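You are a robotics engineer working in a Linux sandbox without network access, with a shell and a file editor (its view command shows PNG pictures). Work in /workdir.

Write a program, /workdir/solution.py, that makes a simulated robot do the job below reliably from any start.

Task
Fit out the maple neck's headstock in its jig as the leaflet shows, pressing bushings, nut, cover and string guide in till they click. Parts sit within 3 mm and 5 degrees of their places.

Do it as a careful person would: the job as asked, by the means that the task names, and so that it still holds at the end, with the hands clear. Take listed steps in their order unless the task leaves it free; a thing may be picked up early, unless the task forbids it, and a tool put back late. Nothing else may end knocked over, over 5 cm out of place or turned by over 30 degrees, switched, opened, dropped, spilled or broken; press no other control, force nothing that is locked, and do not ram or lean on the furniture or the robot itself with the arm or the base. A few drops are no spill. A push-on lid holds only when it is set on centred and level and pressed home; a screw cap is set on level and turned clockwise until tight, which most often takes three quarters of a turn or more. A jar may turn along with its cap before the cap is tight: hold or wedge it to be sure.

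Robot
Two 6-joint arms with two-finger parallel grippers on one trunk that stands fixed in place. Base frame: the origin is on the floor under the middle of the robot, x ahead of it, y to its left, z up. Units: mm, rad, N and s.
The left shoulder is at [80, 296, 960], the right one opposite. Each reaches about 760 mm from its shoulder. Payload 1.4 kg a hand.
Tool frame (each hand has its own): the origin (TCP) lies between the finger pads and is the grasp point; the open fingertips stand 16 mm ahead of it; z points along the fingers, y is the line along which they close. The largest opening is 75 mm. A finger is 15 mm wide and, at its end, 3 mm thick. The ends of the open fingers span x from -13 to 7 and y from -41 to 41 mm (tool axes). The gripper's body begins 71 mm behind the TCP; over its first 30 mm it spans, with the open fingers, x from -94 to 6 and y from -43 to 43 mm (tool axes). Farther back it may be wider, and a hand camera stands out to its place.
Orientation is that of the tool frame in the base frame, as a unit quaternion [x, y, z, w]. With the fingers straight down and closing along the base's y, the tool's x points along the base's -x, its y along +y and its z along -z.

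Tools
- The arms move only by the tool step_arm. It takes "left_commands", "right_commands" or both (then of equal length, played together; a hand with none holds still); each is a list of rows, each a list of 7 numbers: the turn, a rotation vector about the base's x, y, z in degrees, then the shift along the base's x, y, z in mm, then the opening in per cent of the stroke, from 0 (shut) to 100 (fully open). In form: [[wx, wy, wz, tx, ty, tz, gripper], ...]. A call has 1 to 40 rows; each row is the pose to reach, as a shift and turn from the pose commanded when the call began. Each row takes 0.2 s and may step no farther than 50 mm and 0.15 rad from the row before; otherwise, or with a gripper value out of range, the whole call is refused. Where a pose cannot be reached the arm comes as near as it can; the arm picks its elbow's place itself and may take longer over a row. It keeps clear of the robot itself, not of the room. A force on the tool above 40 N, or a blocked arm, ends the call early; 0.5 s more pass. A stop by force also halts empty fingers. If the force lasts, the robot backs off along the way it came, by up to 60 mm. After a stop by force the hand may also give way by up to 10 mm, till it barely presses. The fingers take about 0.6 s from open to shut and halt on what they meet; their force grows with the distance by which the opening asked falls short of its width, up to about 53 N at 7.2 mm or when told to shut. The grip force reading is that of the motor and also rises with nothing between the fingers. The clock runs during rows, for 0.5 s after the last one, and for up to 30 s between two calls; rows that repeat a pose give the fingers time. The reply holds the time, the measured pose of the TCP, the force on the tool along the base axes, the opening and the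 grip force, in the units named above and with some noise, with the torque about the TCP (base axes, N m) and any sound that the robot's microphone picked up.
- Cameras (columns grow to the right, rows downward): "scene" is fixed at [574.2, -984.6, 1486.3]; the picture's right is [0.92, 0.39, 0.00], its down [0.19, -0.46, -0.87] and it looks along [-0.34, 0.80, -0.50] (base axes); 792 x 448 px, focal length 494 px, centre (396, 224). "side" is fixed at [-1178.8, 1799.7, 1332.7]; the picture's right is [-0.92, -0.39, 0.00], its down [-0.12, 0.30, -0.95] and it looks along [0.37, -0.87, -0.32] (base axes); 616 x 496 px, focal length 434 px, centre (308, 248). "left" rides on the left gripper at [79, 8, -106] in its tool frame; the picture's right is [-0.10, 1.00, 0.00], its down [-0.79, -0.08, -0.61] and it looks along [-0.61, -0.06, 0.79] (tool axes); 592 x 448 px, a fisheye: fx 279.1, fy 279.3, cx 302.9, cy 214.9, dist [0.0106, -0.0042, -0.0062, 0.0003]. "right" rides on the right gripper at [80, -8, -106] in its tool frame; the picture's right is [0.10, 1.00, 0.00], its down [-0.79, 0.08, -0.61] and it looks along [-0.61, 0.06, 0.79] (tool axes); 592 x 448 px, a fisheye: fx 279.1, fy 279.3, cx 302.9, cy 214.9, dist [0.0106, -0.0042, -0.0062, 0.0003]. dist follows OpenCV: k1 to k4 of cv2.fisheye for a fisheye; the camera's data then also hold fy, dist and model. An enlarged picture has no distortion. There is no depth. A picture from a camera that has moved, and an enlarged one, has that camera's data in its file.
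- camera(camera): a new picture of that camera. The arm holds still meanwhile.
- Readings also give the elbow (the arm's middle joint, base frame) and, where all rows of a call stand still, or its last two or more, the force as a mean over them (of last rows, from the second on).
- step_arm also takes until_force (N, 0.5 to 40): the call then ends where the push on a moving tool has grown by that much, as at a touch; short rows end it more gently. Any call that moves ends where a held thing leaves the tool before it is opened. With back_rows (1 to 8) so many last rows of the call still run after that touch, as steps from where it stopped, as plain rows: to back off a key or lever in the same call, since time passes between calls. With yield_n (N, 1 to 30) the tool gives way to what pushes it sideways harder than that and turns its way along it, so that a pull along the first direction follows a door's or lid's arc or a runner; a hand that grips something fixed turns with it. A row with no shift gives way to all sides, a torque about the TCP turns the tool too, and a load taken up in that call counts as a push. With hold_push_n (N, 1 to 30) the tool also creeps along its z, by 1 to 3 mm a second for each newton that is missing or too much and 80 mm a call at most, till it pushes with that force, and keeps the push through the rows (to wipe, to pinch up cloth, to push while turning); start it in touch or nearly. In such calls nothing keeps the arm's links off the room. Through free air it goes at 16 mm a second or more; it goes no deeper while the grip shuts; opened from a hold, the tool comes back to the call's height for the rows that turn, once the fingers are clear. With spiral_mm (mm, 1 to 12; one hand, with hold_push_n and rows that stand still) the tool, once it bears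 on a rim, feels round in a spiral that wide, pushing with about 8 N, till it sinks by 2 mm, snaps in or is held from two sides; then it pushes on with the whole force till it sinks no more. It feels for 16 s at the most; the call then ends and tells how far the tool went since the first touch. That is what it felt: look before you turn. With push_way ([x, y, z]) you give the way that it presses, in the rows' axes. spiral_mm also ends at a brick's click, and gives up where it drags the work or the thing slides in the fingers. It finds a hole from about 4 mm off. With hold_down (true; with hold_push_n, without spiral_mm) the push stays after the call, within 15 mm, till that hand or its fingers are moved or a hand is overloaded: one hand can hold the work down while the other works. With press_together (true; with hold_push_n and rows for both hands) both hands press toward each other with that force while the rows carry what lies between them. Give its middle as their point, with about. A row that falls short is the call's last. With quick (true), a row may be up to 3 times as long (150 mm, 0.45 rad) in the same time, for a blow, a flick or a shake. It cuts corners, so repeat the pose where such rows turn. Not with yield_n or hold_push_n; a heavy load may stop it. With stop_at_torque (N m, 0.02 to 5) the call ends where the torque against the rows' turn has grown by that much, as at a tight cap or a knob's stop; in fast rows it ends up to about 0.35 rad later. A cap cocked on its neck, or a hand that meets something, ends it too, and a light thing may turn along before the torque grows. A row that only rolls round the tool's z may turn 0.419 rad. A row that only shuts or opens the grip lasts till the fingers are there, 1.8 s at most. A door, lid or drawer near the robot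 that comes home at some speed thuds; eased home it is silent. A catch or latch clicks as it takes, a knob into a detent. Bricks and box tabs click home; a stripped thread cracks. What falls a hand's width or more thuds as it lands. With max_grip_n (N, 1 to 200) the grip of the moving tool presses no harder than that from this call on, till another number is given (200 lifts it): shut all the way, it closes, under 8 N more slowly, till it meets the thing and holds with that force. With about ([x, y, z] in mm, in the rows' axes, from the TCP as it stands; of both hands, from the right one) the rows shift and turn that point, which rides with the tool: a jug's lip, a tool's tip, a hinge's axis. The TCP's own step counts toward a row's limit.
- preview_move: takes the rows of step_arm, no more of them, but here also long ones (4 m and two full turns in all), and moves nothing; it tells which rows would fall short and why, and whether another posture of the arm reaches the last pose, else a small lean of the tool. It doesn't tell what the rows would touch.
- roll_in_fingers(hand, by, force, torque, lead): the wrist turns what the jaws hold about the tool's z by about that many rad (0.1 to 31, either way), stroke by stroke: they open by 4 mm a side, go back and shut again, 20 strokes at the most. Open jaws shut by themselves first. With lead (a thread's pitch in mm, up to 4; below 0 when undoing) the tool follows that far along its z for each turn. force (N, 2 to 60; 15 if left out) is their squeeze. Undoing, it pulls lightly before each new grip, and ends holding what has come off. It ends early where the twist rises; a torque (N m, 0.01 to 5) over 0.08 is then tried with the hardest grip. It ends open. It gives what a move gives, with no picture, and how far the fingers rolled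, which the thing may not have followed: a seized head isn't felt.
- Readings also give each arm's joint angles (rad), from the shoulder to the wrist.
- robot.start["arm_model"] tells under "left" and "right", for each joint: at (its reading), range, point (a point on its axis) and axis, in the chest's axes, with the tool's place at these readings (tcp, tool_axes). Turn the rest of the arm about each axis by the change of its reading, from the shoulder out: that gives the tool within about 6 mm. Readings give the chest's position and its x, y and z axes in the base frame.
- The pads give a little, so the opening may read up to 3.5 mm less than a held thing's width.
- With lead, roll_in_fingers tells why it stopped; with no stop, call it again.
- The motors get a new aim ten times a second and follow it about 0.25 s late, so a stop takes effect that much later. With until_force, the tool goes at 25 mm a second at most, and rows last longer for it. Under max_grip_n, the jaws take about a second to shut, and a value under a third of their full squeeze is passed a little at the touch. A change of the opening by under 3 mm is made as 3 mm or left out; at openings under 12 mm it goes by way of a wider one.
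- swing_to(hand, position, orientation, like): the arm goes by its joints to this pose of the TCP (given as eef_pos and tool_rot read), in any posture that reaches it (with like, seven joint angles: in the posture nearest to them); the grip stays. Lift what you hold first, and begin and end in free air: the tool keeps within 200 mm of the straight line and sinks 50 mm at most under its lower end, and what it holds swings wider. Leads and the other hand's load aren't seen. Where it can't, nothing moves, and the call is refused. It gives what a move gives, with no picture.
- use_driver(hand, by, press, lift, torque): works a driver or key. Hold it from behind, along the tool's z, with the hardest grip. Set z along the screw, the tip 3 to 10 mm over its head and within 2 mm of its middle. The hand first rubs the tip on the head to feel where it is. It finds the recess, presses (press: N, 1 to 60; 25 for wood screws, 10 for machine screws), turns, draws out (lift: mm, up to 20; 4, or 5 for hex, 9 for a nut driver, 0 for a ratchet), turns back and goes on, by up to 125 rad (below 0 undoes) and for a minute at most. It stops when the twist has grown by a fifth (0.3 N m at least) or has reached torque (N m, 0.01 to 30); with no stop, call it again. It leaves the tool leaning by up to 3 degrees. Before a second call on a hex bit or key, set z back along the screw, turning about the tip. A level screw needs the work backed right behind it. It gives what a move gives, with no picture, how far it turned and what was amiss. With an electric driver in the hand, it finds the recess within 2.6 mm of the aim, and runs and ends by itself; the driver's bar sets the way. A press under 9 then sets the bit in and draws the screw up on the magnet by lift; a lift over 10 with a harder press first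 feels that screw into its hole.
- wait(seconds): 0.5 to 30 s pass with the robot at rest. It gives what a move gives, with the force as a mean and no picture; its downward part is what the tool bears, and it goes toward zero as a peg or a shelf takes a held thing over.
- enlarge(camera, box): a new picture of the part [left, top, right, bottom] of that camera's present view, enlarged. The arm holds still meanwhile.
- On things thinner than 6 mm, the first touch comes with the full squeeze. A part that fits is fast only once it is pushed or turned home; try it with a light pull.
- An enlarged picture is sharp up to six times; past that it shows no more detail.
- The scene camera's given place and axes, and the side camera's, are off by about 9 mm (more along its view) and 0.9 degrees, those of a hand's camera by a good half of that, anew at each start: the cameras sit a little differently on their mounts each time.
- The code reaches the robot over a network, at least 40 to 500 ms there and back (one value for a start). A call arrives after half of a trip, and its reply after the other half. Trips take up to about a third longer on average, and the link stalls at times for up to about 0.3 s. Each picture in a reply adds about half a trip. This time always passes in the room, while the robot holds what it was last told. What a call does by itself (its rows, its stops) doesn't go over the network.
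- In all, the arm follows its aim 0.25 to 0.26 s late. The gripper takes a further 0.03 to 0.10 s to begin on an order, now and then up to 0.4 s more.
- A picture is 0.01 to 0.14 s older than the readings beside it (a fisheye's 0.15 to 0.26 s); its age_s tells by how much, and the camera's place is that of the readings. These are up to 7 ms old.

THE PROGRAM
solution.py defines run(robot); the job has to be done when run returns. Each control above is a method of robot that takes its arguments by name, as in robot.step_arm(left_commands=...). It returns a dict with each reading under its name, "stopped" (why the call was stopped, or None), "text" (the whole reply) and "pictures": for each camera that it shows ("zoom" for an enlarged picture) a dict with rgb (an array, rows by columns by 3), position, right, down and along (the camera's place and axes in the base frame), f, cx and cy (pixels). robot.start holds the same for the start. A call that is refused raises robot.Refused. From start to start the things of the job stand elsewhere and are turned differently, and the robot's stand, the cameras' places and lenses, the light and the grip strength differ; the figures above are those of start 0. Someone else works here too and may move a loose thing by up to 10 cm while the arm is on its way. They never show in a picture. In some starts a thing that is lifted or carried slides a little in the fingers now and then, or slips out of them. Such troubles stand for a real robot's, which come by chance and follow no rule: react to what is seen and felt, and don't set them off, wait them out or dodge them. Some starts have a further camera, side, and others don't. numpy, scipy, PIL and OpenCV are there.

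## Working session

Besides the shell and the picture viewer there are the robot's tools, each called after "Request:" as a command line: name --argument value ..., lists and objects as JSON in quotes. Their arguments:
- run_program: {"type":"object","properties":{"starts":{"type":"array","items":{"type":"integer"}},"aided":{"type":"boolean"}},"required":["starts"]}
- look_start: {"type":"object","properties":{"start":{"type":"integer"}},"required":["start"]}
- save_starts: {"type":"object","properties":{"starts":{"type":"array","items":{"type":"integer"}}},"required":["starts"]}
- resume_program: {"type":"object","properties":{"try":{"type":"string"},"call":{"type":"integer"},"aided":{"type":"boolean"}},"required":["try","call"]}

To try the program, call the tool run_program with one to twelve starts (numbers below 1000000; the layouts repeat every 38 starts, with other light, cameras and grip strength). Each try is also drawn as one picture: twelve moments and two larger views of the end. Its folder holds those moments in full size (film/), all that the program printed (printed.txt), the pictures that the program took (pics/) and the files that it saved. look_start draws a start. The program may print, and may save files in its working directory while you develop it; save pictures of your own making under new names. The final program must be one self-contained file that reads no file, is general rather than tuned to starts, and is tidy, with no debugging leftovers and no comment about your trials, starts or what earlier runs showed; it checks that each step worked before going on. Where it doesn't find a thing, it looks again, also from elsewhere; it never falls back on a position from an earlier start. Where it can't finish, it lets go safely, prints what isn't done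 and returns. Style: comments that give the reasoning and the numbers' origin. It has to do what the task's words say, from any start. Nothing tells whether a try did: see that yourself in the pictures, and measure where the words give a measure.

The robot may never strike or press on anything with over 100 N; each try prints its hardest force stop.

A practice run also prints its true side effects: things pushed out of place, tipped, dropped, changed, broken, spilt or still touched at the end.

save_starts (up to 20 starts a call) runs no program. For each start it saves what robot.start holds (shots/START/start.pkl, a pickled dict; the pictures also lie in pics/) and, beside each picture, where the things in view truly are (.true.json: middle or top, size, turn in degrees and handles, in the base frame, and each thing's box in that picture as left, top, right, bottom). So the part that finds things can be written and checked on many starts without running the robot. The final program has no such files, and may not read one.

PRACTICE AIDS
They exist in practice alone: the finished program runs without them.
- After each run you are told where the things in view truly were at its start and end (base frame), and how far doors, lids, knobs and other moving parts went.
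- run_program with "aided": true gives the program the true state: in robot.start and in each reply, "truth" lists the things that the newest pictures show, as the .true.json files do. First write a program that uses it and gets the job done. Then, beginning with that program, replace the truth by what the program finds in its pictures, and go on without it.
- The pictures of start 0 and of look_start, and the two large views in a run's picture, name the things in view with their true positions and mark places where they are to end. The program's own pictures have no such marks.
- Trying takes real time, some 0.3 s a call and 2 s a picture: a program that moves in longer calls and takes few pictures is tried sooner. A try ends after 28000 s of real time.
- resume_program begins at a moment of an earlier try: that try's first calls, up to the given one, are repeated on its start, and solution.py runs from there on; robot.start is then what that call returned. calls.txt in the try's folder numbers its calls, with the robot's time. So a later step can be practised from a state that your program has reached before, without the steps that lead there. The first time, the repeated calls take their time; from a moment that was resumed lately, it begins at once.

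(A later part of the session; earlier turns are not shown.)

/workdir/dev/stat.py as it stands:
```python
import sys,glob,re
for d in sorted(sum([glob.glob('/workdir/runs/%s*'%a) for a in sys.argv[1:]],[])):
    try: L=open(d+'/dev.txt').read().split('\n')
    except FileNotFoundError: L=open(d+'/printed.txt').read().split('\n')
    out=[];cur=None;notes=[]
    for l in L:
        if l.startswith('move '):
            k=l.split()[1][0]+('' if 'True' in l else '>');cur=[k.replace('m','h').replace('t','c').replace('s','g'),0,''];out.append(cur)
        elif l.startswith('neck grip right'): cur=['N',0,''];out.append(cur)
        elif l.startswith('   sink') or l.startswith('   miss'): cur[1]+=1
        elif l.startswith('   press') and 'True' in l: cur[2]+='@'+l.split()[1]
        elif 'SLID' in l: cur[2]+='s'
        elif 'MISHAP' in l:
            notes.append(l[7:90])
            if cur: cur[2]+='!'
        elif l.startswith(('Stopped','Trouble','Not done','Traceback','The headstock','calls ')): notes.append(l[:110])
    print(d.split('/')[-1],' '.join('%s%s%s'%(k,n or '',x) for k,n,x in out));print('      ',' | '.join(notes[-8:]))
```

```bash
cd /workdir; python3 dev/stat.py 050 | cut -c1-330; sed -n '/checkpoint 2/,$p' runs/050_start47/dev.txt | cut -c1-160 | grep -v "land [0-9]\|touch\|right  \|base " | sed -n '/^neck \[/,$p' | head -110
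```

```text
050_start10 h1 h1 h1 h1 h1 h1 N4 b> b1@19 b> b1@25 b> b1@19 b> b1@19 b> b1@19 b> b1@19 n1@19 c> c1@14 g1@9
       The headstock is fitted out. | calls 715 pics 148 real 1108 s cpu 88 s
050_start38 h1 h1 h1 h2 h1 h>s h1 N1 b> b1@19 b> b1@25 b> b1@19 b> b! b1@19 b> b1@19 b> b1@19 n> n1@14 c> c1@19 g2@14
       the bushing is no longer where it was | The headstock is fitted out. | calls 788 pics 170 real 1240 s cpu 119 s
050_start4 h1 h1 h1 h1 h1 h1 N2 b> b1@25 b> b2@19 b> b! b1@19 b> b1@19 b> b1@19 b> b1@25 n1@25 c> c1@14 g1@14
       the bushing is no longer where it was | The headstock is fitted out. | calls 727 pics 158 real 1128 s cpu 92 s
050_start40 h1 h1 h1 h1s h1 h> h1 N3 b> b1@19 b> b1@19 b> b1@19 b> b1@19 b> b3@19 b> b1@19 n1@14 c> c1@14 g1@14
       The headstock is fitted out. | calls 829 pics 178 real 1339 s cpu 196 s
050_start41 h1 h1 h1 h1 h1 h1 N3 b> b1@25 b> b2@19 b> b1@25 b> b1@19 b> b1@25 b> b1@25 n2@19 c> c1@14 g1@14
       The headstock is fitted out. | calls 746 pics 151 real 1154 s cpu 84 s
050_start44 h1 h1 h1 h1 h2! h1 h1 N1 b> b1@19 b> b1@19 b> b! b1@19 b> b1@19 b> b1@19 b> b1@19 n6s@19 c> c! c> c1@14 g1@14
       the machine head has turned in the fingers | the bushing is no longer where it was | the truss rod cover is no longer where it was | The headstock is fitted out. | calls 857 pics 180 real 1350 s cpu 103 s
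050_start46 h1 h1 h1 h1 h1 h1 N2 b1@25 b1@19 b1@25 b> b1@25 b> b1@25 b> b1@25 n1@9 c1@19 g1@14
       The headstock is fitted out. | calls 644 pics 139 real 985 s cpu 68 s
050_start47 h1 h1 h1 h1 h1 h1 N4 b1@19 b1! b> b7! b7! b7! b7! b7! b7! b7! b7! b7! b7! b7! b7! b7! b7! b7! b7! b7! b7! b7! b7! b7! b7! b7! b7! b7! b7! b7! b7! b7! b7! b7! b7! b7! b7! b7! b7! b7! b7! b7! b7! b7! b7! b7! b7! b7! b7! b7! b7! b7! b7! b7! b7! b7! b7!
       the bushing does not go in | the bushing does not go in | the bushing does not go in | the bushing does not go in | Trouble with the bushings: the bushing does not go in. | Traceback (most recent call last): | Not done: the bushings, the nut, the truss rod cover, the string guide | calls 6174 pics 712 real 8315 s cpu 498 
050_start49 h1 h1 h1 h1 h1 h1 N2 b1@19 b1@19 b7s! b! b> b1@19 b> b1@25 b> b1@19 b> b1@19 n1@14 c1@14 g1@14
       the bushing does not go in | the bushing is no longer where it was | The headstock is fitted out. | calls 779 pics 174 real 1192 s cpu 87 s
050_start51 h1 h1 h1 h1 h1 h1 N4 b> b1@25 b> b1@19 b> b2@19 b> b2@19 b> b1@19 b> b1@19 n1@14 c1@14 g1@9
       The headstock is fitted out. | calls 731 pics 150 real 1154 s cpu 81 s
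050_start55 h1 h1 h1 h1 h1 h1 N5 b1@19 b> b2@25 b> b1@19 b> b1@19 b> b1@19 b> b1@19 n1@14 c3@9 g1@14
       The headstock is fitted out. | calls 742 pics 150 real 1163 s cpu 75 s
050_start8 h1 h1 h1 h1 h1 h1 N3 b2@19 b1@25 b2@25 b> b1@25 b> b! b1@19 b> b2@19 n1@14 c1@14 g1@14
       the bushing is no longer where it was | The headstock is fitted out. | calls 694 pics 154 real 1132 s cpu 76 s
neck [-0.29  0.75  1.05  0.2   0.03  0.1 ] [-0.29  0.76  1.05  0.18  0.04  0.09] 0.99 0.99 133
post [ 0.12 -0.24  0.01  0.01  0.01 -0.  ] 0.85 112
post [-0.25  0.23  0.02  0.06 -0.03 -0.  ] 0.62 113
post [ 0.05 -0.61  0.01 -0.03  0.01 -0.  ] 0.65 113
post [ 0.08 -0.42  0.01 -0.04  0.02  0.  ] 0.73 113
post [-0.41  0.41  0.    0.09  0.02  0.  ] 0.81 115
post [-0.32  0.17  0.03 -0.06  0.03 -0.  ] 0.82 113
== checkpoint 3 call 244
move bushing [373.5  164.25 751.75   0.03   0.05   0.7 ] cost 0.67 right [ 498.49 -213.73  778.87    0.16    0.    -14.13] True tilt 25 lean 0
   see bushing [374.32 164.   751.74  -0.02   0.12   0.7 ] 0.99 158
   grip [-0.95 -0.17  0.61] 13.3
   held [-0.42 -0.98 -1.08 -3.51 -4.04  0.  ] 0.98 129
   post [ 0.03 -0.14  0.  ] 0.98 117
   land   [2.21 0.19 2.59] [ 0.09 12.22  0.07]
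   slide  [-1.14 -0.29 -4.23] [-0.13 12.33  0.04]
   sink   [-0.23 -1.17 -8.82] [-0.28  0.11 -0.1 ]
   thread [-0.23 -1.38  1.77 -0.51  0.49 -0.05]
   thread [-0.31 -0.76  2.17 -0.21  0.1   0.03]
   line [-0.25 -0.83 -0.45 -0.15  0.16  0.  ] 0.99 151
   see bushing [ 497.86 -214.13  780.87    0.2     0.01  -14.08] 0.93 110
   line [-0.79 -0.82 -0.37 -0.12  0.23 -0.04] 0.99 134
   press 9 [ 1.15  0.31 -2.18] False tilt 0
   press 14 [ 1.44  0.21 -2.78] False tilt 0
   #274 heard: snap
   press 19 [ 1.29  0.58 -4.77] True tilt 0
   line [-0.56 -1.01 -0.02 -0.07  0.16 -0.13] 0.99 140
   seated bushing [-0.03 -0.14 -0.08  0.41  0.07 -0.  ] 0.95 63
move bushing [364.92 199.6  751.75  -0.     0.     0.69] cost 0.91 right [ 499.07 -251.73  778.76    0.15    0.07  -59.13] True tilt 30 lean 0
   see bushing [365.85 198.66 751.73  -0.05   0.04   0.69] 0.99 157
   grip [-0.24 -0.6  -1.41] 13.3
   held [ 0.06 -0.04 -0.23 -0.52  0.05  0.  ] 0.94 127
   post [-0.86  0.15 -0.02] 0.94 115
   land   [1.81 0.98 2.42] [ 0.05 12.22 -0.05]
   slide  [-1.04 -0.5  -2.09] [-0.35 12.1  -0.04]
   sink   [-0.55 -0.82 -6.92] [-0.3   0.22 -0.03]
   thread [-0.08 -1.27  2.85 -0.49  0.28  0.21]
   thread [-0.08 -1.52  2.37 -0.44  0.21 -0.21]
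   line [-0.14 -0.6  -0.5  -0.12  0.17  0.04] 0.99 136
   see bushing [ 499.99 -251.8   781.56    7.09   -9.28  -58.91] 0.82 125
MISHAP the bushing does not stand in its hole
   see bushing [ 498.85 -252.04  780.77    0.16    0.06  -59.14] 0.95 130
scan right [ 499.07 -251.73  740.  ] 10
   hint [645.07 -29.73 752.  ] [([649.0, -35.0, 748.0], 98, 0.45), ([647.0, -35.0, 745.0], 8, 0.4)]
   hint [ 668.07 -120.73  752.  ] [([672.0, -105.0, 745.0], 15, 0.31), ([668.0, -126.0, 747.0], 84, 0.31)]
   hint [ 461.07 -427.73  752.  ] [([479.0, -429.0, 746.0], 71, 0.33), ([478.0, -441.0, 744.0], 0, 0.21)]
   hint [ 433.07 -275.73  752.  ] [([442.0, -293.0, 768.0], 74, 0.6), ([439.0, -294.0, 769.0], 90, 0.32)]
   hint [ 433.07 -234.73  752.  ] [([439.0, -217.0, 768.0], 74, 0.57), ([438.0, -250.0, 770.0], 100, 0.36)]
   hint [ 485.07 -448.73  752.  ] [([483.0, -452.0, 746.0], 69, 0.48), ([478.0, -441.0, 744.0], 0, 0.2)]
   hint [ 484.07 -481.73  752.  ] [([481.0, -497.0, 746.0], 68, 0.61), ([480.0, -502.0, 744.0], 0, 0.15)]
   hint [ 444.07 -491.73  752.  ] [([440.0, -488.0, 746.0], 74, 0.48), ([448.0, -476.0, 748.0], 99, 0.38)]
   hint [ 470.07 -115.73  752.  ] []
   inspect bushing [ 493.87 -499.85  749.86 -145.73    0.35  104.02] [ 494.04 -498.89  749.71 -144.81    0.13  105.62] lean 109 0.48 0.48
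   inspect bushing [ 440.57 -299.91  766.66  -55.3    55.65   79.54] [ 440.61 -300.83  767.43  -57.18   62.36   71.41] lean 71 0.45 0.38
   inspect bushing [ 439.42 -205.74  766.83   56.14   56.12  -75.73] [ 440.7  -204.87  767.66   64.3    57.94  -73.9 ] lean 73 0.41 0.35
scan right [ 379.27 -314.02  740.  ] 10
   hint [ 442.27 -554.02  752.  ] [([443.0, -571.0, 747.0], 88, 0.4), ([445.0, -572.0, 746.0], 67, 0.38)]
   hint [ 481.27 -554.02  752.  ] [([485.0, -572.0, 747.0], 91, 0.39), ([485.0, -569.0, 746.0], 180, 0.32)]
   hint [ 440.27 -517.02  752.  ] [([439.0, -531.0, 746.0], 61, 0.47), ([442.0, -540.0, 746.0], 180, 0.22)]
   hint [ 444.27 -436.02  752.  ] [([466.0, -426.0, 746.0], 70, 0.33), ([469.0, -436.0, 748.0], 96, 0.31)]
   hint [ 503.27 -159.02  752.  ] [([495.0, -160.0, 754.0], 0, 0.23), ([467.0, -180.0, 790.0], 11, 0.25)]
   hint [ 480.27 -485.02  752.  ] [([477.0, -501.0, 745.0], 11, 0.24), ([480.0, -503.0, 747.0], 173, 0.24)]
   hint [ 481.27 -462.02  752.  ] [([481.0, -445.0, 746.0], 180, 0.24), ([477.0, -446.0, 745.0], 17, 0.24)]
scan right [ 376.56 -114.04  740.  ] 10
   hint [ 504.56 -183.04  752.  ] [([466.0, -177.0, 792.0], 170, 0.19), ([472.0, -171.0, 793.0], 101, 0.23)]
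   hint [ 482.56 -119.04  752.  ] [([461.0, -105.0, 805.0], 86, 0.31)]
   hint [ 435.56 -241.04  752.  ] [([437.0, -248.0, 768.0], 62, 0.38), ([436.0, -247.0, 769.0], 174, 0.31)]
   hint [ 436.56 -281.04  752.  ] [([437.0, -284.0, 770.0], 168, 0.26), ([438.0, -286.0, 768.0], 57, 0.23)]
   hint [ 469.56 -167.04  752.  ] [([470.0, -155.0, 756.0], 52, 0.38), ([476.0, -156.0, 758.0], 98, 0.16)]
   hint [481.56 -38.04 752.  ] [([457.0, -41.0, 804.0], 72, 0.47), ([455.0, -38.0, 806.0], 99, 0.23)]
   hint [478.56 124.96 752.  ] [([456.0, 67.0, 805.0], 89, 0.13)]
scan left [373.85  85.94 740.  ] 10
   hint [466.85 324.94 752.  ] [([438.0, 315.0, 789.0], 90, 0.39), ([471.0, 341.0, 746.0], 67, 0.26)]
   hint [466.85 302.94 752.  ] [([439.0, 262.0, 787.0], 11, 0.18), ([433.0, 275.0, 789.0], 85, 0.08)]
   hint [ 481.85 -154.06  752.  ] [([480.0, -141.0, 755.0], 11, 0.13)]
   hint [472.85 236.94 752.  ] [([447.0, 231.0, 804.0], 180, 0.22), ([447.0, 228.0, 804.0], 70, 0.28)]
   hint [476.85 137.94 752.  ] [([457.0, 121.0, 805.0], 84, 0.48), ([454.0, 136.0, 806.0], 96, 0.31)]
   hint [480.85 -12.06 752.  ] [([456.0, -2.0, 804.0], 68, 0.31), ([454.0, -3.0, 805.0], 85, 0.14)]
   hint [496.85 308.94 752.  ] [([511.0, 327.0, 744.0], 0, 0.36), ([502.0, 319.0, 754.0], 0, 0.34)]
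   hint [478.85  29.94 752.  ] [([454.0, 39.0, 804.0], 74, 0.47), ([454.0, 24.0, 806.0], 106, 0.45)]
   hint [500.85  59.94 752.  ] [([517.0, 58.0, 757.0], 80, 0.49), ([516.0, 43.0, 758.0], 100, 0.44)]
   hint [350.85  55.94 752.  ] [([350.0, 64.0, 746.0], 70, 0.58), ([369.0, 40.0, 759.0], 96, 0.35)]
   inspect bushing [345.89  60.35 744.35  -0.68  69.14   0.23] [344.74  63.85 745.41  -0.62  76.67   0.13] lean 69 0.47 0.46
scan left [371.13 285.92 740.  ] 10
   hint [467.13 299.92 752.  ] [([427.0, 311.0, 786.0], 0, 0.12), ([433.0, 308.0, 788.0], 66, 0.11)]
   hint [471.13 228.92 752.  ] [([447.0, 252.0, 805.0], 91, 0.26), ([445.0, 235.0, 803.0], 12, 0.14)]
   hint [489.13 337.92 752.  ] [([446.0, 329.0, 805.0], 87, 0.36), ([446.0, 329.0, 805.0], 174, 0.2)]
   hint [497.13 304.92 752.  ] [([452.0, 290.0, 805.0], 91, 0.53), ([512.0, 290.0, 744.0], 0, 0.4)]
   hint [498.13 274.92 752.  ] [([463.0, 280.0, 805.0], 87, 0.55), ([512.0, 291.0, 744.0], 0, 0.39)]
   hint [516.13 524.92 752.  ] [([524.0, 533.0, 747.0], 90, 0.31), ([523.0, 532.0, 747.0], 90, 0.31)]
   hint [432.13 460.92 752.  ] [([435.0, 463.0, 747.0], 90, 0.36), ([431.0, 460.0, 744.0], 0, 0.17)]
   hint [610.13 226.92 752.  ] [([609.0, 219.0, 746.0], 72, 0.46), ([603.0, 213.0, 748.0], 97, 0.39)]
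   hint [476.13 111.92 752.  ] [([442.0, 144.0, 804.0], 53, 0.32), ([456.0, 127.0, 806.0], 103, 0.27)]
   hint [477.13  45.92 752.  ] [([453.0, 72.0, 804.0], 180, 0.14)]
   inspect bushing [468.68 271.78 802.16  48.99  53.78 -81.78] [468.79 268.38 802.72  56.97  59.32 -81.47] lean 66 0.50 0.29
   inspect bushing [ 447.59  280.34  806.18  134.39    0.91 -119.06] [ 446.43  277.89  805.11  126.69    1.38 -126.4 ] lean 97 0.57 0.47
scan right [ 269.28 -315.52  740.  ] 10
   hint [ 477.28 -555.52  752.  ] [([483.0, -567.0, 746.0], 68, 0.38), ([483.0, -568.0, 746.0], 180, 0.31)]
   hint [ 438.28 -555.52  752.  ] [([442.0, -569.0, 746.0], 180, 0.38), ([441.0, -571.0, 747.0], 83, 0.39)]
   hint [ 435.28 -494.52  752.  ] [([434.0, -475.0, 746.0], 56, 0.4), ([432.0, -478.0, 745.0], 12, 0.23)]
   hint [ 436.28 -521.52  752.  ] [([437.0, -536.0, 746.0], 56, 0.49), ([438.0, -538.0, 747.0], 171, 0.25)]
   hint [ 474.28 -439.52  752.  ] [([475.0, -441.0, 746.0], 180, 0.3), ([461.0, -426.0, 746.0], 69, 0.35)]
   hint [ 465.28 -162.52  752.  ] []
scan right [ 266.57 -115.54  740.  ] 10
   hint [196.57 -68.54 752.  ] [([200.0, -86.0, 748.0], 101, 0.34), ([196.0, -86.0, 746.0], 180, 0.16)]
   hint [ 196.57 -116.54  752.  ] [([200.0, -118.0, 748.0], 102, 0.51), ([194.0, -118.0, 746.0], 77, 0.47)]
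   hint [ 198.57 -222.54  752.  ] [([195.0, -232.0, 746.0], 77, 0.39), ([202.0, -231.0, 748.0], 102, 0.32)]
   hint [ 199.57 -316.54  752.  ] [([203.0, -312.0, 748.0], 102, 0.51), ([199.0, -326.0, 746.0], 180, 0.27)]
   hint [ 199.57 -355.54  752.  ] [([197.0, -370.0, 746.0], 77, 0.53), ([203.0, -368.0, 748.0], 101, 0.34)]
   hint [195.57 -30.54 752.  ] [([193.0, -46.0, 746.0], 77, 0.33), ([200.0, -46.0, 748.0], 101, 0.32)]
   hint [498.57 123.46 752.  ] [([445.0, 93.0, 804.0], 180, 0.15), ([501.0, 132.0, 756.0], 71, 0.11)]
```

```bash
cd /workdir; grep -n "see \|scan\|inspect" runs/050_start47/dev.txt | cut -c1-150 | head -24; grep -v "land [0-9]\|touch\|right  \|base \|hint\|scan\|inspect" runs/050_start47/dev.txt | cut -c1-160 | sed -n '/MISHAP/,$p' | head -50
```

```text
26:   see nut [374.78  36.37 751.77  -0.03   0.05   0.95] 0.84 170
27:   see string guide [374.22  72.54 743.76   0.04   0.05   0.69] 0.94 174
28:   see truss rod cover [373.46 114.58 747.74  -0.     0.05   0.78] 1.00 186
29:   see bushing [373.5  164.25 751.75   0.03   0.05   0.7 ] 0.97 162
30:   see bushing [364.92 199.6  751.75  -0.     0.     0.69] 0.94 176
31:   see bushing [364.72 233.3  751.75  -0.01   0.05   0.69] 0.96 176
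32:   see bushing [372.13 275.24 751.75   0.02   0.04   0.7 ] 0.99 161
33:   see bushing [358.11 307.83 751.74  -0.    -0.02   0.69] 0.95 176
34:   see bushing [379.52 349.38 751.74   0.     0.01   0.69] 0.96 163
35:scan right [ 377.92 -214.03  740.  ] 10
36:   see machine head [366.5  -87.67 739.99   0.01  -0.01 -31.87] 0.80 254
37:   see machine head [415.7    6.95 739.98   0.12  -0.22 -78.68] 0.96 248
38:   see machine head [ 366.92 -234.3   739.99   -0.01    0.02   -2.02] 0.90 212
39:   see machine head [ 404.16 -399.73  739.99   -0.03    0.08   20.94] 0.81 262
40:   see machine head [ 393.26 -346.9   740.     -0.04    0.06  105.31] 0.87 243
41:   see machine head [ 303.46 -349.76  739.99    0.02    0.04 -114.95] 0.85 233
44:   see machine head [ 367.45 -234.63  739.96   -0.27    0.04   -2.12] 0.93 220
58:   see machine head [ 404.76 -401.1   739.99   -0.12    0.07   21.2 ] 0.84 221
72:   see machine head [367.15 -88.19 739.95  -0.21   0.02 -32.04] 0.92 229
86:   see machine head [ 393.43 -348.01  739.99   -0.13    0.05  105.35] 1.00 237
100:   see machine head [417.03   6.18 739.95   0.14  -0.17 -78.65] 0.94 234
114:   see machine head [ 304.04 -350.39  740.      0.09   -0.22 -114.84] 0.97 238
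193:   see bushing [374.32 164.   751.74  -0.02   0.12   0.7 ] 0.99 158
208:   see bushing [ 497.86 -214.13  780.87    0.2     0.01  -14.08] 0.93 110
MISHAP the bushing does not stand in its hole
   see bushing [ 498.85 -252.04  780.77    0.16    0.06  -59.14] 0.95 130
   #426 left hand out of reach, approached as far as the arm can: row 10 (row 10: the arm would meet the robot's body; short by 16.0 mm and 0.105 rad)
   #429 left hand out of reach, approached as far as the arm can: row 3 (row 3: the arm would meet the robot's body; short by 32.0 mm and 0.105 rad)
   #446 left hand out of reach, approached as far as the arm can: row 17 (row 17: the arm would meet the robot's body; short by 24.0 mm and 0.122 rad)
   #472 left hand out of reach, approached as far as the arm can: row 2 (row 2: joint 4 at its end (1 is at the shoulder); short by 10.0 mm and 0.035 rad)
move bushing [372.13 275.24 751.75   0.02   0.04   0.7 ] cost 1.48 left [ 260.15  -10.61  739.52   -0.     -0.   -105.  ] False tilt 5 lean 0
   see bushing [372.22 275.46 751.74  -0.01   0.14   0.69] 0.97 156
   grip [ 0.45  0.33 -0.13] 13.3
   held [ 0.16  0.29  0.99 -1.03  0.31  0.  ] 0.92 102
move bushing [ 258.95   -9.87  739.52   -0.     -0.   -105.  ] cost 0.33 right [ 499.07 -251.73  778.76    0.08   -0.18  120.87] True tilt 0 lean 0
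   see bushing [ 260.13   -9.1   739.52   -0.06   -0.06 -105.  ] 0.97 158
   grip [ 1.18 -0.61 -0.28] 12.9
   held [-0.01 -0.16 -0.27  0.44 -2.8  -0.  ] 0.82 103
   post [ 0.25  0.61 -0.01] 0.80 115
   land   [1.19 0.12 3.09] [-0.26 11.85 -0.16]
   slide  [-1.95  1.71 -3.12] [ 0.64 12.31 -0.05]
   sink   [-2.21  0.82 -8.03] [0.29 0.46 0.06]
   thread [-1.83  0.51  9.53  0.2   0.37  0.01]
   thread [-1.86 -0.56  9.67 -0.07  0.22 -0.23]
   thread [-0.87  1.    9.33  0.16  0.12  0.06]
   thread [-3.62  0.73  9.37  0.01  0.4  -0.23]
   thread [-0.8  -0.36  9.81 -0.06  0.04 -0.07]
   thread [-1.58 -0.12  9.05 -0.13  0.11  0.08]
   held [-0.08 -0.01 -0.03  0.26 -0.72 -0.  ] 0.87 103
   post [-0.26  0.42 -0.01] 0.81 108
   land   [-1.48 -0.36  1.84] [ -0.2  -11.87   0.1 ]
   slide  [ 1.07  1.44 -4.31] [  0.53 -12.16  -0.05]
   sink   [-0.42  1.11 -8.42] [ 0.23  0.28 -0.2 ]
   thread [-0.35  0.99  9.51  0.24  0.22 -0.07]
   thread [-0.15 -0.3   9.66 -0.17  0.12  0.31]
   thread [0.3  0.9  9.3  0.18 0.09 0.13]
   thread [-2.92  1.16  9.44  0.02  0.36 -0.27]
   thread [ 0.69 -0.01  9.49 -0.01 -0.1  -0.1 ]
   thread [-0.15  0.53  8.83 -0.22  0.04  0.07]
   held [ 0.06  0.11 -0.   -0.76  0.65  0.  ] 0.85 102
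   post [-0.4   0.72 -0.02] 0.87 113
   land   [0.66 1.85 3.09] [-10.54   6.05  -0.13]
   slide  [-0.33 -0.96 -4.24] [-10.12   5.93   0.21]
   sink   [-0.81  0.23 -6.86] [ 0.33  0.36 -0.13]
   thread [-1.05  0.42  9.96  0.3   0.41 -0.06]
   thread [-1.81 -0.55 10.16 -0.07  0.38  0.04]
   thread [-0.13  0.71  9.75  0.23 -0.09 -0.03]
   thread [-2.41  0.49  9.89  0.05  0.29 -0.26]
   thread [-0.4  -0.55 10.04 -0.2   0.12 -0.09]
   thread [-0.83  0.02  9.58 -0.38  0.15  0.06]
   held [-0.01 -0.05 -0.06  0.52  0.01 -0.  ] 0.87 99
   post [-0.45  0.59 -0.01] 0.77 111
   land   [-1.51  0.93  1.19] [-10.39  -6.13  -0.25]
   slide  [-1.33 -0.21 -5.38] [-10.8   -5.7   -0.11]
```

```bash
cd /workdir; wc -l dev/src/*.py dev/log.py; cat dev/src/f_job.py
```

```text
   105 dev/src/a_geom.py
   172 dev/src/b_shapes.py
   202 dev/src/c_vision.py
   368 dev/src/d_arm.py
   407 dev/src/e_world.py
   231 dev/src/f_job.py
   337 dev/src/g_hands.py
   271 dev/src/h_neck.py
    94 dev/src/i_run.py
    64 dev/log.py
  2251 total

# --------------------------------------------------------------------------- finding things

class Eyes:
    """Calibrates the arms and keeps the picture of the bench up to date."""

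    # Views (tilt, yaw, distance) that differ enough to tell an arm's errors apart.
    ROUND = ((25, -40, 90), (0, 50, 80), (30, 0, 70), (15, 80, 80), (10, -80, 80))

    def __init__(self, robot):
        self.calibration, self.bench = Calibration(), Bench()
        self.arms = self.right, self.left = [Arm(robot, side, self.calibration) for side in ('right', 'left')]
        self.right.partner, self.left.partner = self.left, self.right
        self.busy = []  # the arms that are out over the bench

    @staticmethod
    def rest_pose(arm):
        return hand_at((300, np.sign(arm.pivots[0, 1]) * 400, 950))

    def park(self, keep=None):
        for arm in self.busy:
            if arm is not keep:
                arm.travel(self.rest_pose(arm), CRUISE + 18)
        self.busy = [keep] if keep else []

    def go(self, arm, goal, hang=18.0):
        """Take the hand to a pose, over everything on the bench; `hang` mm hang below its TCP."""
        self.park(arm)
        arm.travel(goal, CRUISE + hang)

    def find(self, arm, shape, guess, point, reach, swing):
        """Make a landmark of the shape, whose `point` is within about `reach` mm of where `guess` puts it."""
        for aside in ((0, 0), (0, 90), (-60, -90), (80, 0), (60, 180), (60, -180)):
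            T = shift(*aside) @ guess
            self.go(arm, vantage(arm, carry(T, point), 200, 10))
            view = self.bench.mask(hide_fingers(arm.look(), 8))
            T, _ = search(shape, view, turned(T, carry(T, point), np.arange(-swing, swing + 1, 1.5)), reach, 2.0)
            place = carry(T, point)
            try:
                self.go(arm, vantage(arm, place, 150))
            except Failure:
                continue
            view = self.bench.mask(hide_fingers(arm.look(around(place, 120)), 8))
            fit = locate(shape, view, T, place, 40, 6, range(-24, 25, 8))
            print('find', s6(fit.T), fit.support, fit.count)  # DEV
            if fit.support > 0.68 and fit.count > 100:
                landmark = Landmark(self.calibration, shape, fit.T)
                landmark.sighted(view, fit)
                return landmark
        raise Failure('a thing that the job needs is not to be found')

    def sight(self, arm, landmark, point, tilt, yaw, back, shape=None, doubt=15):
        """Improve the calibration by one more view of a landmark, which may seem `doubt` mm off."""
        place = carry(landmark.T, point)
        self.go(arm, vantage(arm, place, back, tilt, yaw))
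        view = self.bench.mask(hide_fingers(arm.look(around(place, 65 + doubt)), 8))
        fit = locate(shape or landmark.shape, view, landmark.T, place, doubt, 3 if doubt < 30 else 6,
                     (0,) if doubt < 30 else range(-24, 25, 8))
        good = fit.support > 0.68 and fit.count > 60
        off = carry(fit.T, point) - place  # DEV
        chi = landmark.sighted(view, fit) if good else -1
        print('sight', arm.side, point, tilt, yaw, off, '%.2f %d chi %.1f' % (fit.support, fit.count, chi))  # DEV
        return good and chi < 10

    def study_neck(self, arm, places):
        """Sight the neck from all round, at these places along it. False if it has gone from its place."""
        missed = 0
        for view, y in zip(itertools.cycle(self.ROUND), places):
            seen = self.sight(arm, self.bench.neck, (0, y, HEADSTOCK if y < NUT_END else FRETBOARD), *view)
            missed = 0 if seen else missed + 1
            if missed == 2:
                return False
        return True

    def find_neck(self, guess, swing):
        for _ in range(3):
            self.bench.neck = self.find(self.right, NECK, guess, (0, 20, HEADSTOCK), 220, swing)
            if self.study_neck(self.right, (20, 20, 80, 100, 20, 260)):
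                return
            guess, swing = self.bench.neck.T, 30
        raise Failure('the neck is not made out')

    def calibrate(self):
        bench, right, left = self.bench, self.right, self.left
        for arm in self.arms:
            arm.swing(arm.angles(self.rest_pose(arm)))
        # The headstock lies in front of the right arm, the jig some 200 mm behind it.
        self.find_neck(shift(350, -250, BENCH), 12)
        bench.jig = self.find(right, JIG, shift(*carry(bench.neck.T, (200, 0, 0))), (0, 0, PLATE), 180, 6)
        for view in ((35, -35, 80), (30, 40, 80), (30, 0, 50), (10, 0, 70)):
            self.sight(right, bench.jig, (0, 0, PLATE), *view)
        self.sight_fingers(right, (-130, 0, 0))
        for _ in range(3):
            if (any(self.sight(left, bench.neck, (0, y, FRETBOARD), 5, 0, 150, doubt=45) for y in (500, 460))
                    and self.study_neck(left, (500, 480, 430, 400, 480, 260))):
                break
            self.find_neck(bench.neck.T, 30)
        else:
            raise Failure("the left camera does not make out the neck")
        self.sight_fingers(left, (-160, 400, 0))
        for view in ((15, 0, 90), (30, -30, 80)):
            self.sight(left, bench.jig, (0, 538, 42), *view, shape=CRADLE)
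        bench.rack = Landmark(self.calibration, RACK, bench.jig.T @ RACK_BY_JIG)
        if not any([self.sight(left, bench.rack, (0, y, RACK_TOP), 5, 0, 110, doubt=6) for y in (210, -55)]):
            bench.rack = self.find(left, RACK, bench.rack.T, (0, 80, RACK_TOP), 120, 6)

    def sight_fingers(self, arm, place):
        """Sight the fingertips against the bench, near a place given in the jig's frame."""
        for step in range(5):
            self.go(arm, hand_at(raised(self.bench.jig.T @ shift(*place), 130)[:3, 3] + (-25 * step, 30 * step, 0), 5))
            fit = arm.sight_fingers()
            print('fingers', s6(fit.T), fit.support)  # DEV
            if fit.support > 0.6:
                return
        raise Failure(f'the {arm.side} camera does not make out its fingers')

    def examine(self, arm, part, T, reach):
        """Look for the part within `reach` mm of pose T. If it is there, it gets its new pose."""
        kind, place = part.kind, carry(T, part.kind.middle)
        return self.read(self.bench.mask(arm.look(around(place, kind.radius + reach)), part), part, T, reach)

    def read(self, view, part, T, reach):
        kind = part.kind
        floor = min(self.bench.ground(carry(T, kind.middle)), part.shape.bottom(T) + kind.entry + 1)
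        fit = recognise(kind, view, turned(T, T[:3, 3], kind.yaws(T, 10)), reach, floor + 0.7)
        print('   see', part.kind.name, s6(fit.T), '%.2f %d' % (fit.support, fit.count))  # DEV
        if fit.support > 0.6 and fit.count > 40:
            part.T = fit.T
            return True
        return False

    def visit(self, arm, part, T, reach):
        """Like `examine`, from a good vantage."""
        self.go(arm, vantage(arm, carry(T, part.kind.middle), 70))
        return self.examine(arm, part, T, reach)

    def nearer_arm(self, place):
        return min(self.arms, key=lambda arm: norm(place - arm.pivots[0]))

    def glance(self, arm, kind, points=None):
        """A view in which to search for a kind. Between two frets, the fretboard looks like the cover."""
        view = self.bench.mask(arm.look(points))
        if kind is COVERS:
            view.cover(NECK, self.bench.neck.T)
        return view

    def lost(self, kind):
        return [part for part in self.bench.all_of(kind) if part.T is None]

    def inspect(self, arm, part, place):
        """Look closely at a doubtful find from two sides. A part shows at one pose in both views; a pattern doesn't."""
        kind, views, pairs = part.kind, [], []
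        for yaw in (-45, 45):
            self.go(arm, vantage(arm, place, 80, 5, yaw))
            views.append(self.glance(arm, kind, around(place, kind.radius + 14)))
        for view, other in itertools.permutations(views):
            for fit in guesses(self.bench, kind, view, place, 14, kind.rests)[:3]:
                pairs.append((fit, recognise(kind, other, [fit.T], 3, kind.shape.bottom(fit.T) + 0.7)))
        for pair in sorted(pairs, key=lambda pair: -pair[0].merit - pair[1].merit)[:1]:
            print('   inspect', kind.name, s6(pair[0].T), s6(pair[1].T), 'lean %.0f' % lean_of(pair[0].T), '%.2f %.2f' % (pair[0].support, pair[1].support))  # DEV
            if min(fit.support for fit in pair) > 0.55 and sum(fit.support for fit in pair) > 1.3:
                part.T = pair[0].T

    def scan(self, arm, centre, kind, duds, tiles):
        """From high up, zoom in on the `tiles` and on each spot near `centre` that has the kind's colour.

        `duds` are the places that have been tried in vain.
        """
        bench, hints = self.bench, []
        self.go(arm, vantage(arm, centre, 220))
        places = spots(self.glance(arm, kind), centre + (0, 0, 12), 240, kind.tone, kind.size)[:10]
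        print('scan', arm.side, centre, len(places))  # DEV
        for count, place in enumerate([*tiles, *places]):
            known = any(norm(part.T[:2, 3] - place[:2]) < 22 for part in bench.parts if part.T is not None)
            if len(self.lost(kind)) <= sum(hint.support > 0.85 for hint in hints):
                break
            if count >= len(tiles) and (known or sum(norm(dud - place) < 15 for dud in duds) > 1):
                continue
            view = self.glance(arm, kind, around(place, kind.radius + 20))
            fits = guesses(bench, kind, view, place, 20, kind.rests[:1])
            if fits and fits[0].support > 0.75 and fits[0].T[2, 3] < BENCH + 2 and kind in (HEADS, BUSHINGS):
                self.lost(kind)[0].T = fits[0].T  # standing on the bare bench, these can't be mistaken
                print('   see', kind.name, s6(fits[0].T), '%.2f %d' % (fits[0].support, fits[0].count))  # DEV
                continue
            fits += guesses(bench, kind, view, place, 20, kind.rests[1:])
            hints += sorted((fit for fit in fits if fit.support > 0.5), key=lambda fit: -fit.merit)[:1]
            print('   hint', place, [(carry(f.T, kind.middle).round().tolist(), round(lean_of(f.T)), round(float(f.support), 2)) for f in sorted(fits, key=lambda f: -f.merit)[:2]])  # DEV
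            duds.append(place)
        tried = []
        for hint in sorted(hints, key=lambda hint: -hint.support):
            place = carry(hint.T, kind.middle)
            if self.lost(kind) and len(tried) < 4 and all(norm(place - other) > 10 for other in tried):
                tried.append(place)
                with contextlib.suppress(Failure):  # it may be out of reach
                    self.inspect(arm, self.lost(kind)[0], place)

    def hunt(self, kind, near, closely=False):
        """Search the bench for the lost parts of a kind, beginning near a place and in the strip before the jig.

        Gold hardly stands out on maple, so the first 55 mm round that place can be searched closely, tile by tile.
        """
        strips = [carry(self.bench.jig.T, [(x, y, 0) for y in (-60, 140, 340, 540)]) for x in (-100, -210, 10)]
        tiles = np.vstack([near, ring(*near, 35, 6)])[:7 * closely]
        tiles[:, 2] = self.bench.ground(tiles) + 6
        duds = []
        for centre in [near, *(centre for strip in strips for centre in strip[np.argsort(norm(strip - near))])]:
            if self.lost(kind):
                self.scan(self.nearer_arm(centre), np.r_[centre[:2], BENCH], kind, duds, tiles)
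                tiles = []

    def seek(self, kind):
        """Look for the parts of a kind that have just got lost."""
        for part in self.lost(kind):
            if part.last is not None:
                for T in part.homes[::-1]:
                    if part.T is None and norm((part.last - T[:3, 3])[:2]) < 60:
                        self.visit(self.nearer_arm(part.last), part, T, 8)
                self.hunt(kind, part.last, closely=True)
                part.last = None

    def survey(self):
        """Find all the parts: those of the rack at their places there, the machine heads on the bench."""
        bench, left = self.bench, self.left
        places = [(NUTS, -78, RACK_TOP), (GUIDES, -42, 4), (COVERS, 0, 8)] + [(BUSHINGS, y, RACK_TOP) for _, y in PINS]
        for first in range(0, len(places), 3):
            self.go(left, vantage(left, carry(bench.rack.T, (0, places[first + 1][1], RACK_TOP)), 90))
            for kind, y, z in places[first:first + 3]:
                self.examine(left, self.lost(kind)[0], bench.rack.T @ shift(0, y, z), 18)
        self.hunt(HEADS, carry(bench.jig.T, (-100, 40, 0)))
        for kind, y, _ in places[:4]:
            self.hunt(kind, carry(bench.rack.T, (0, y, 0)))
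```

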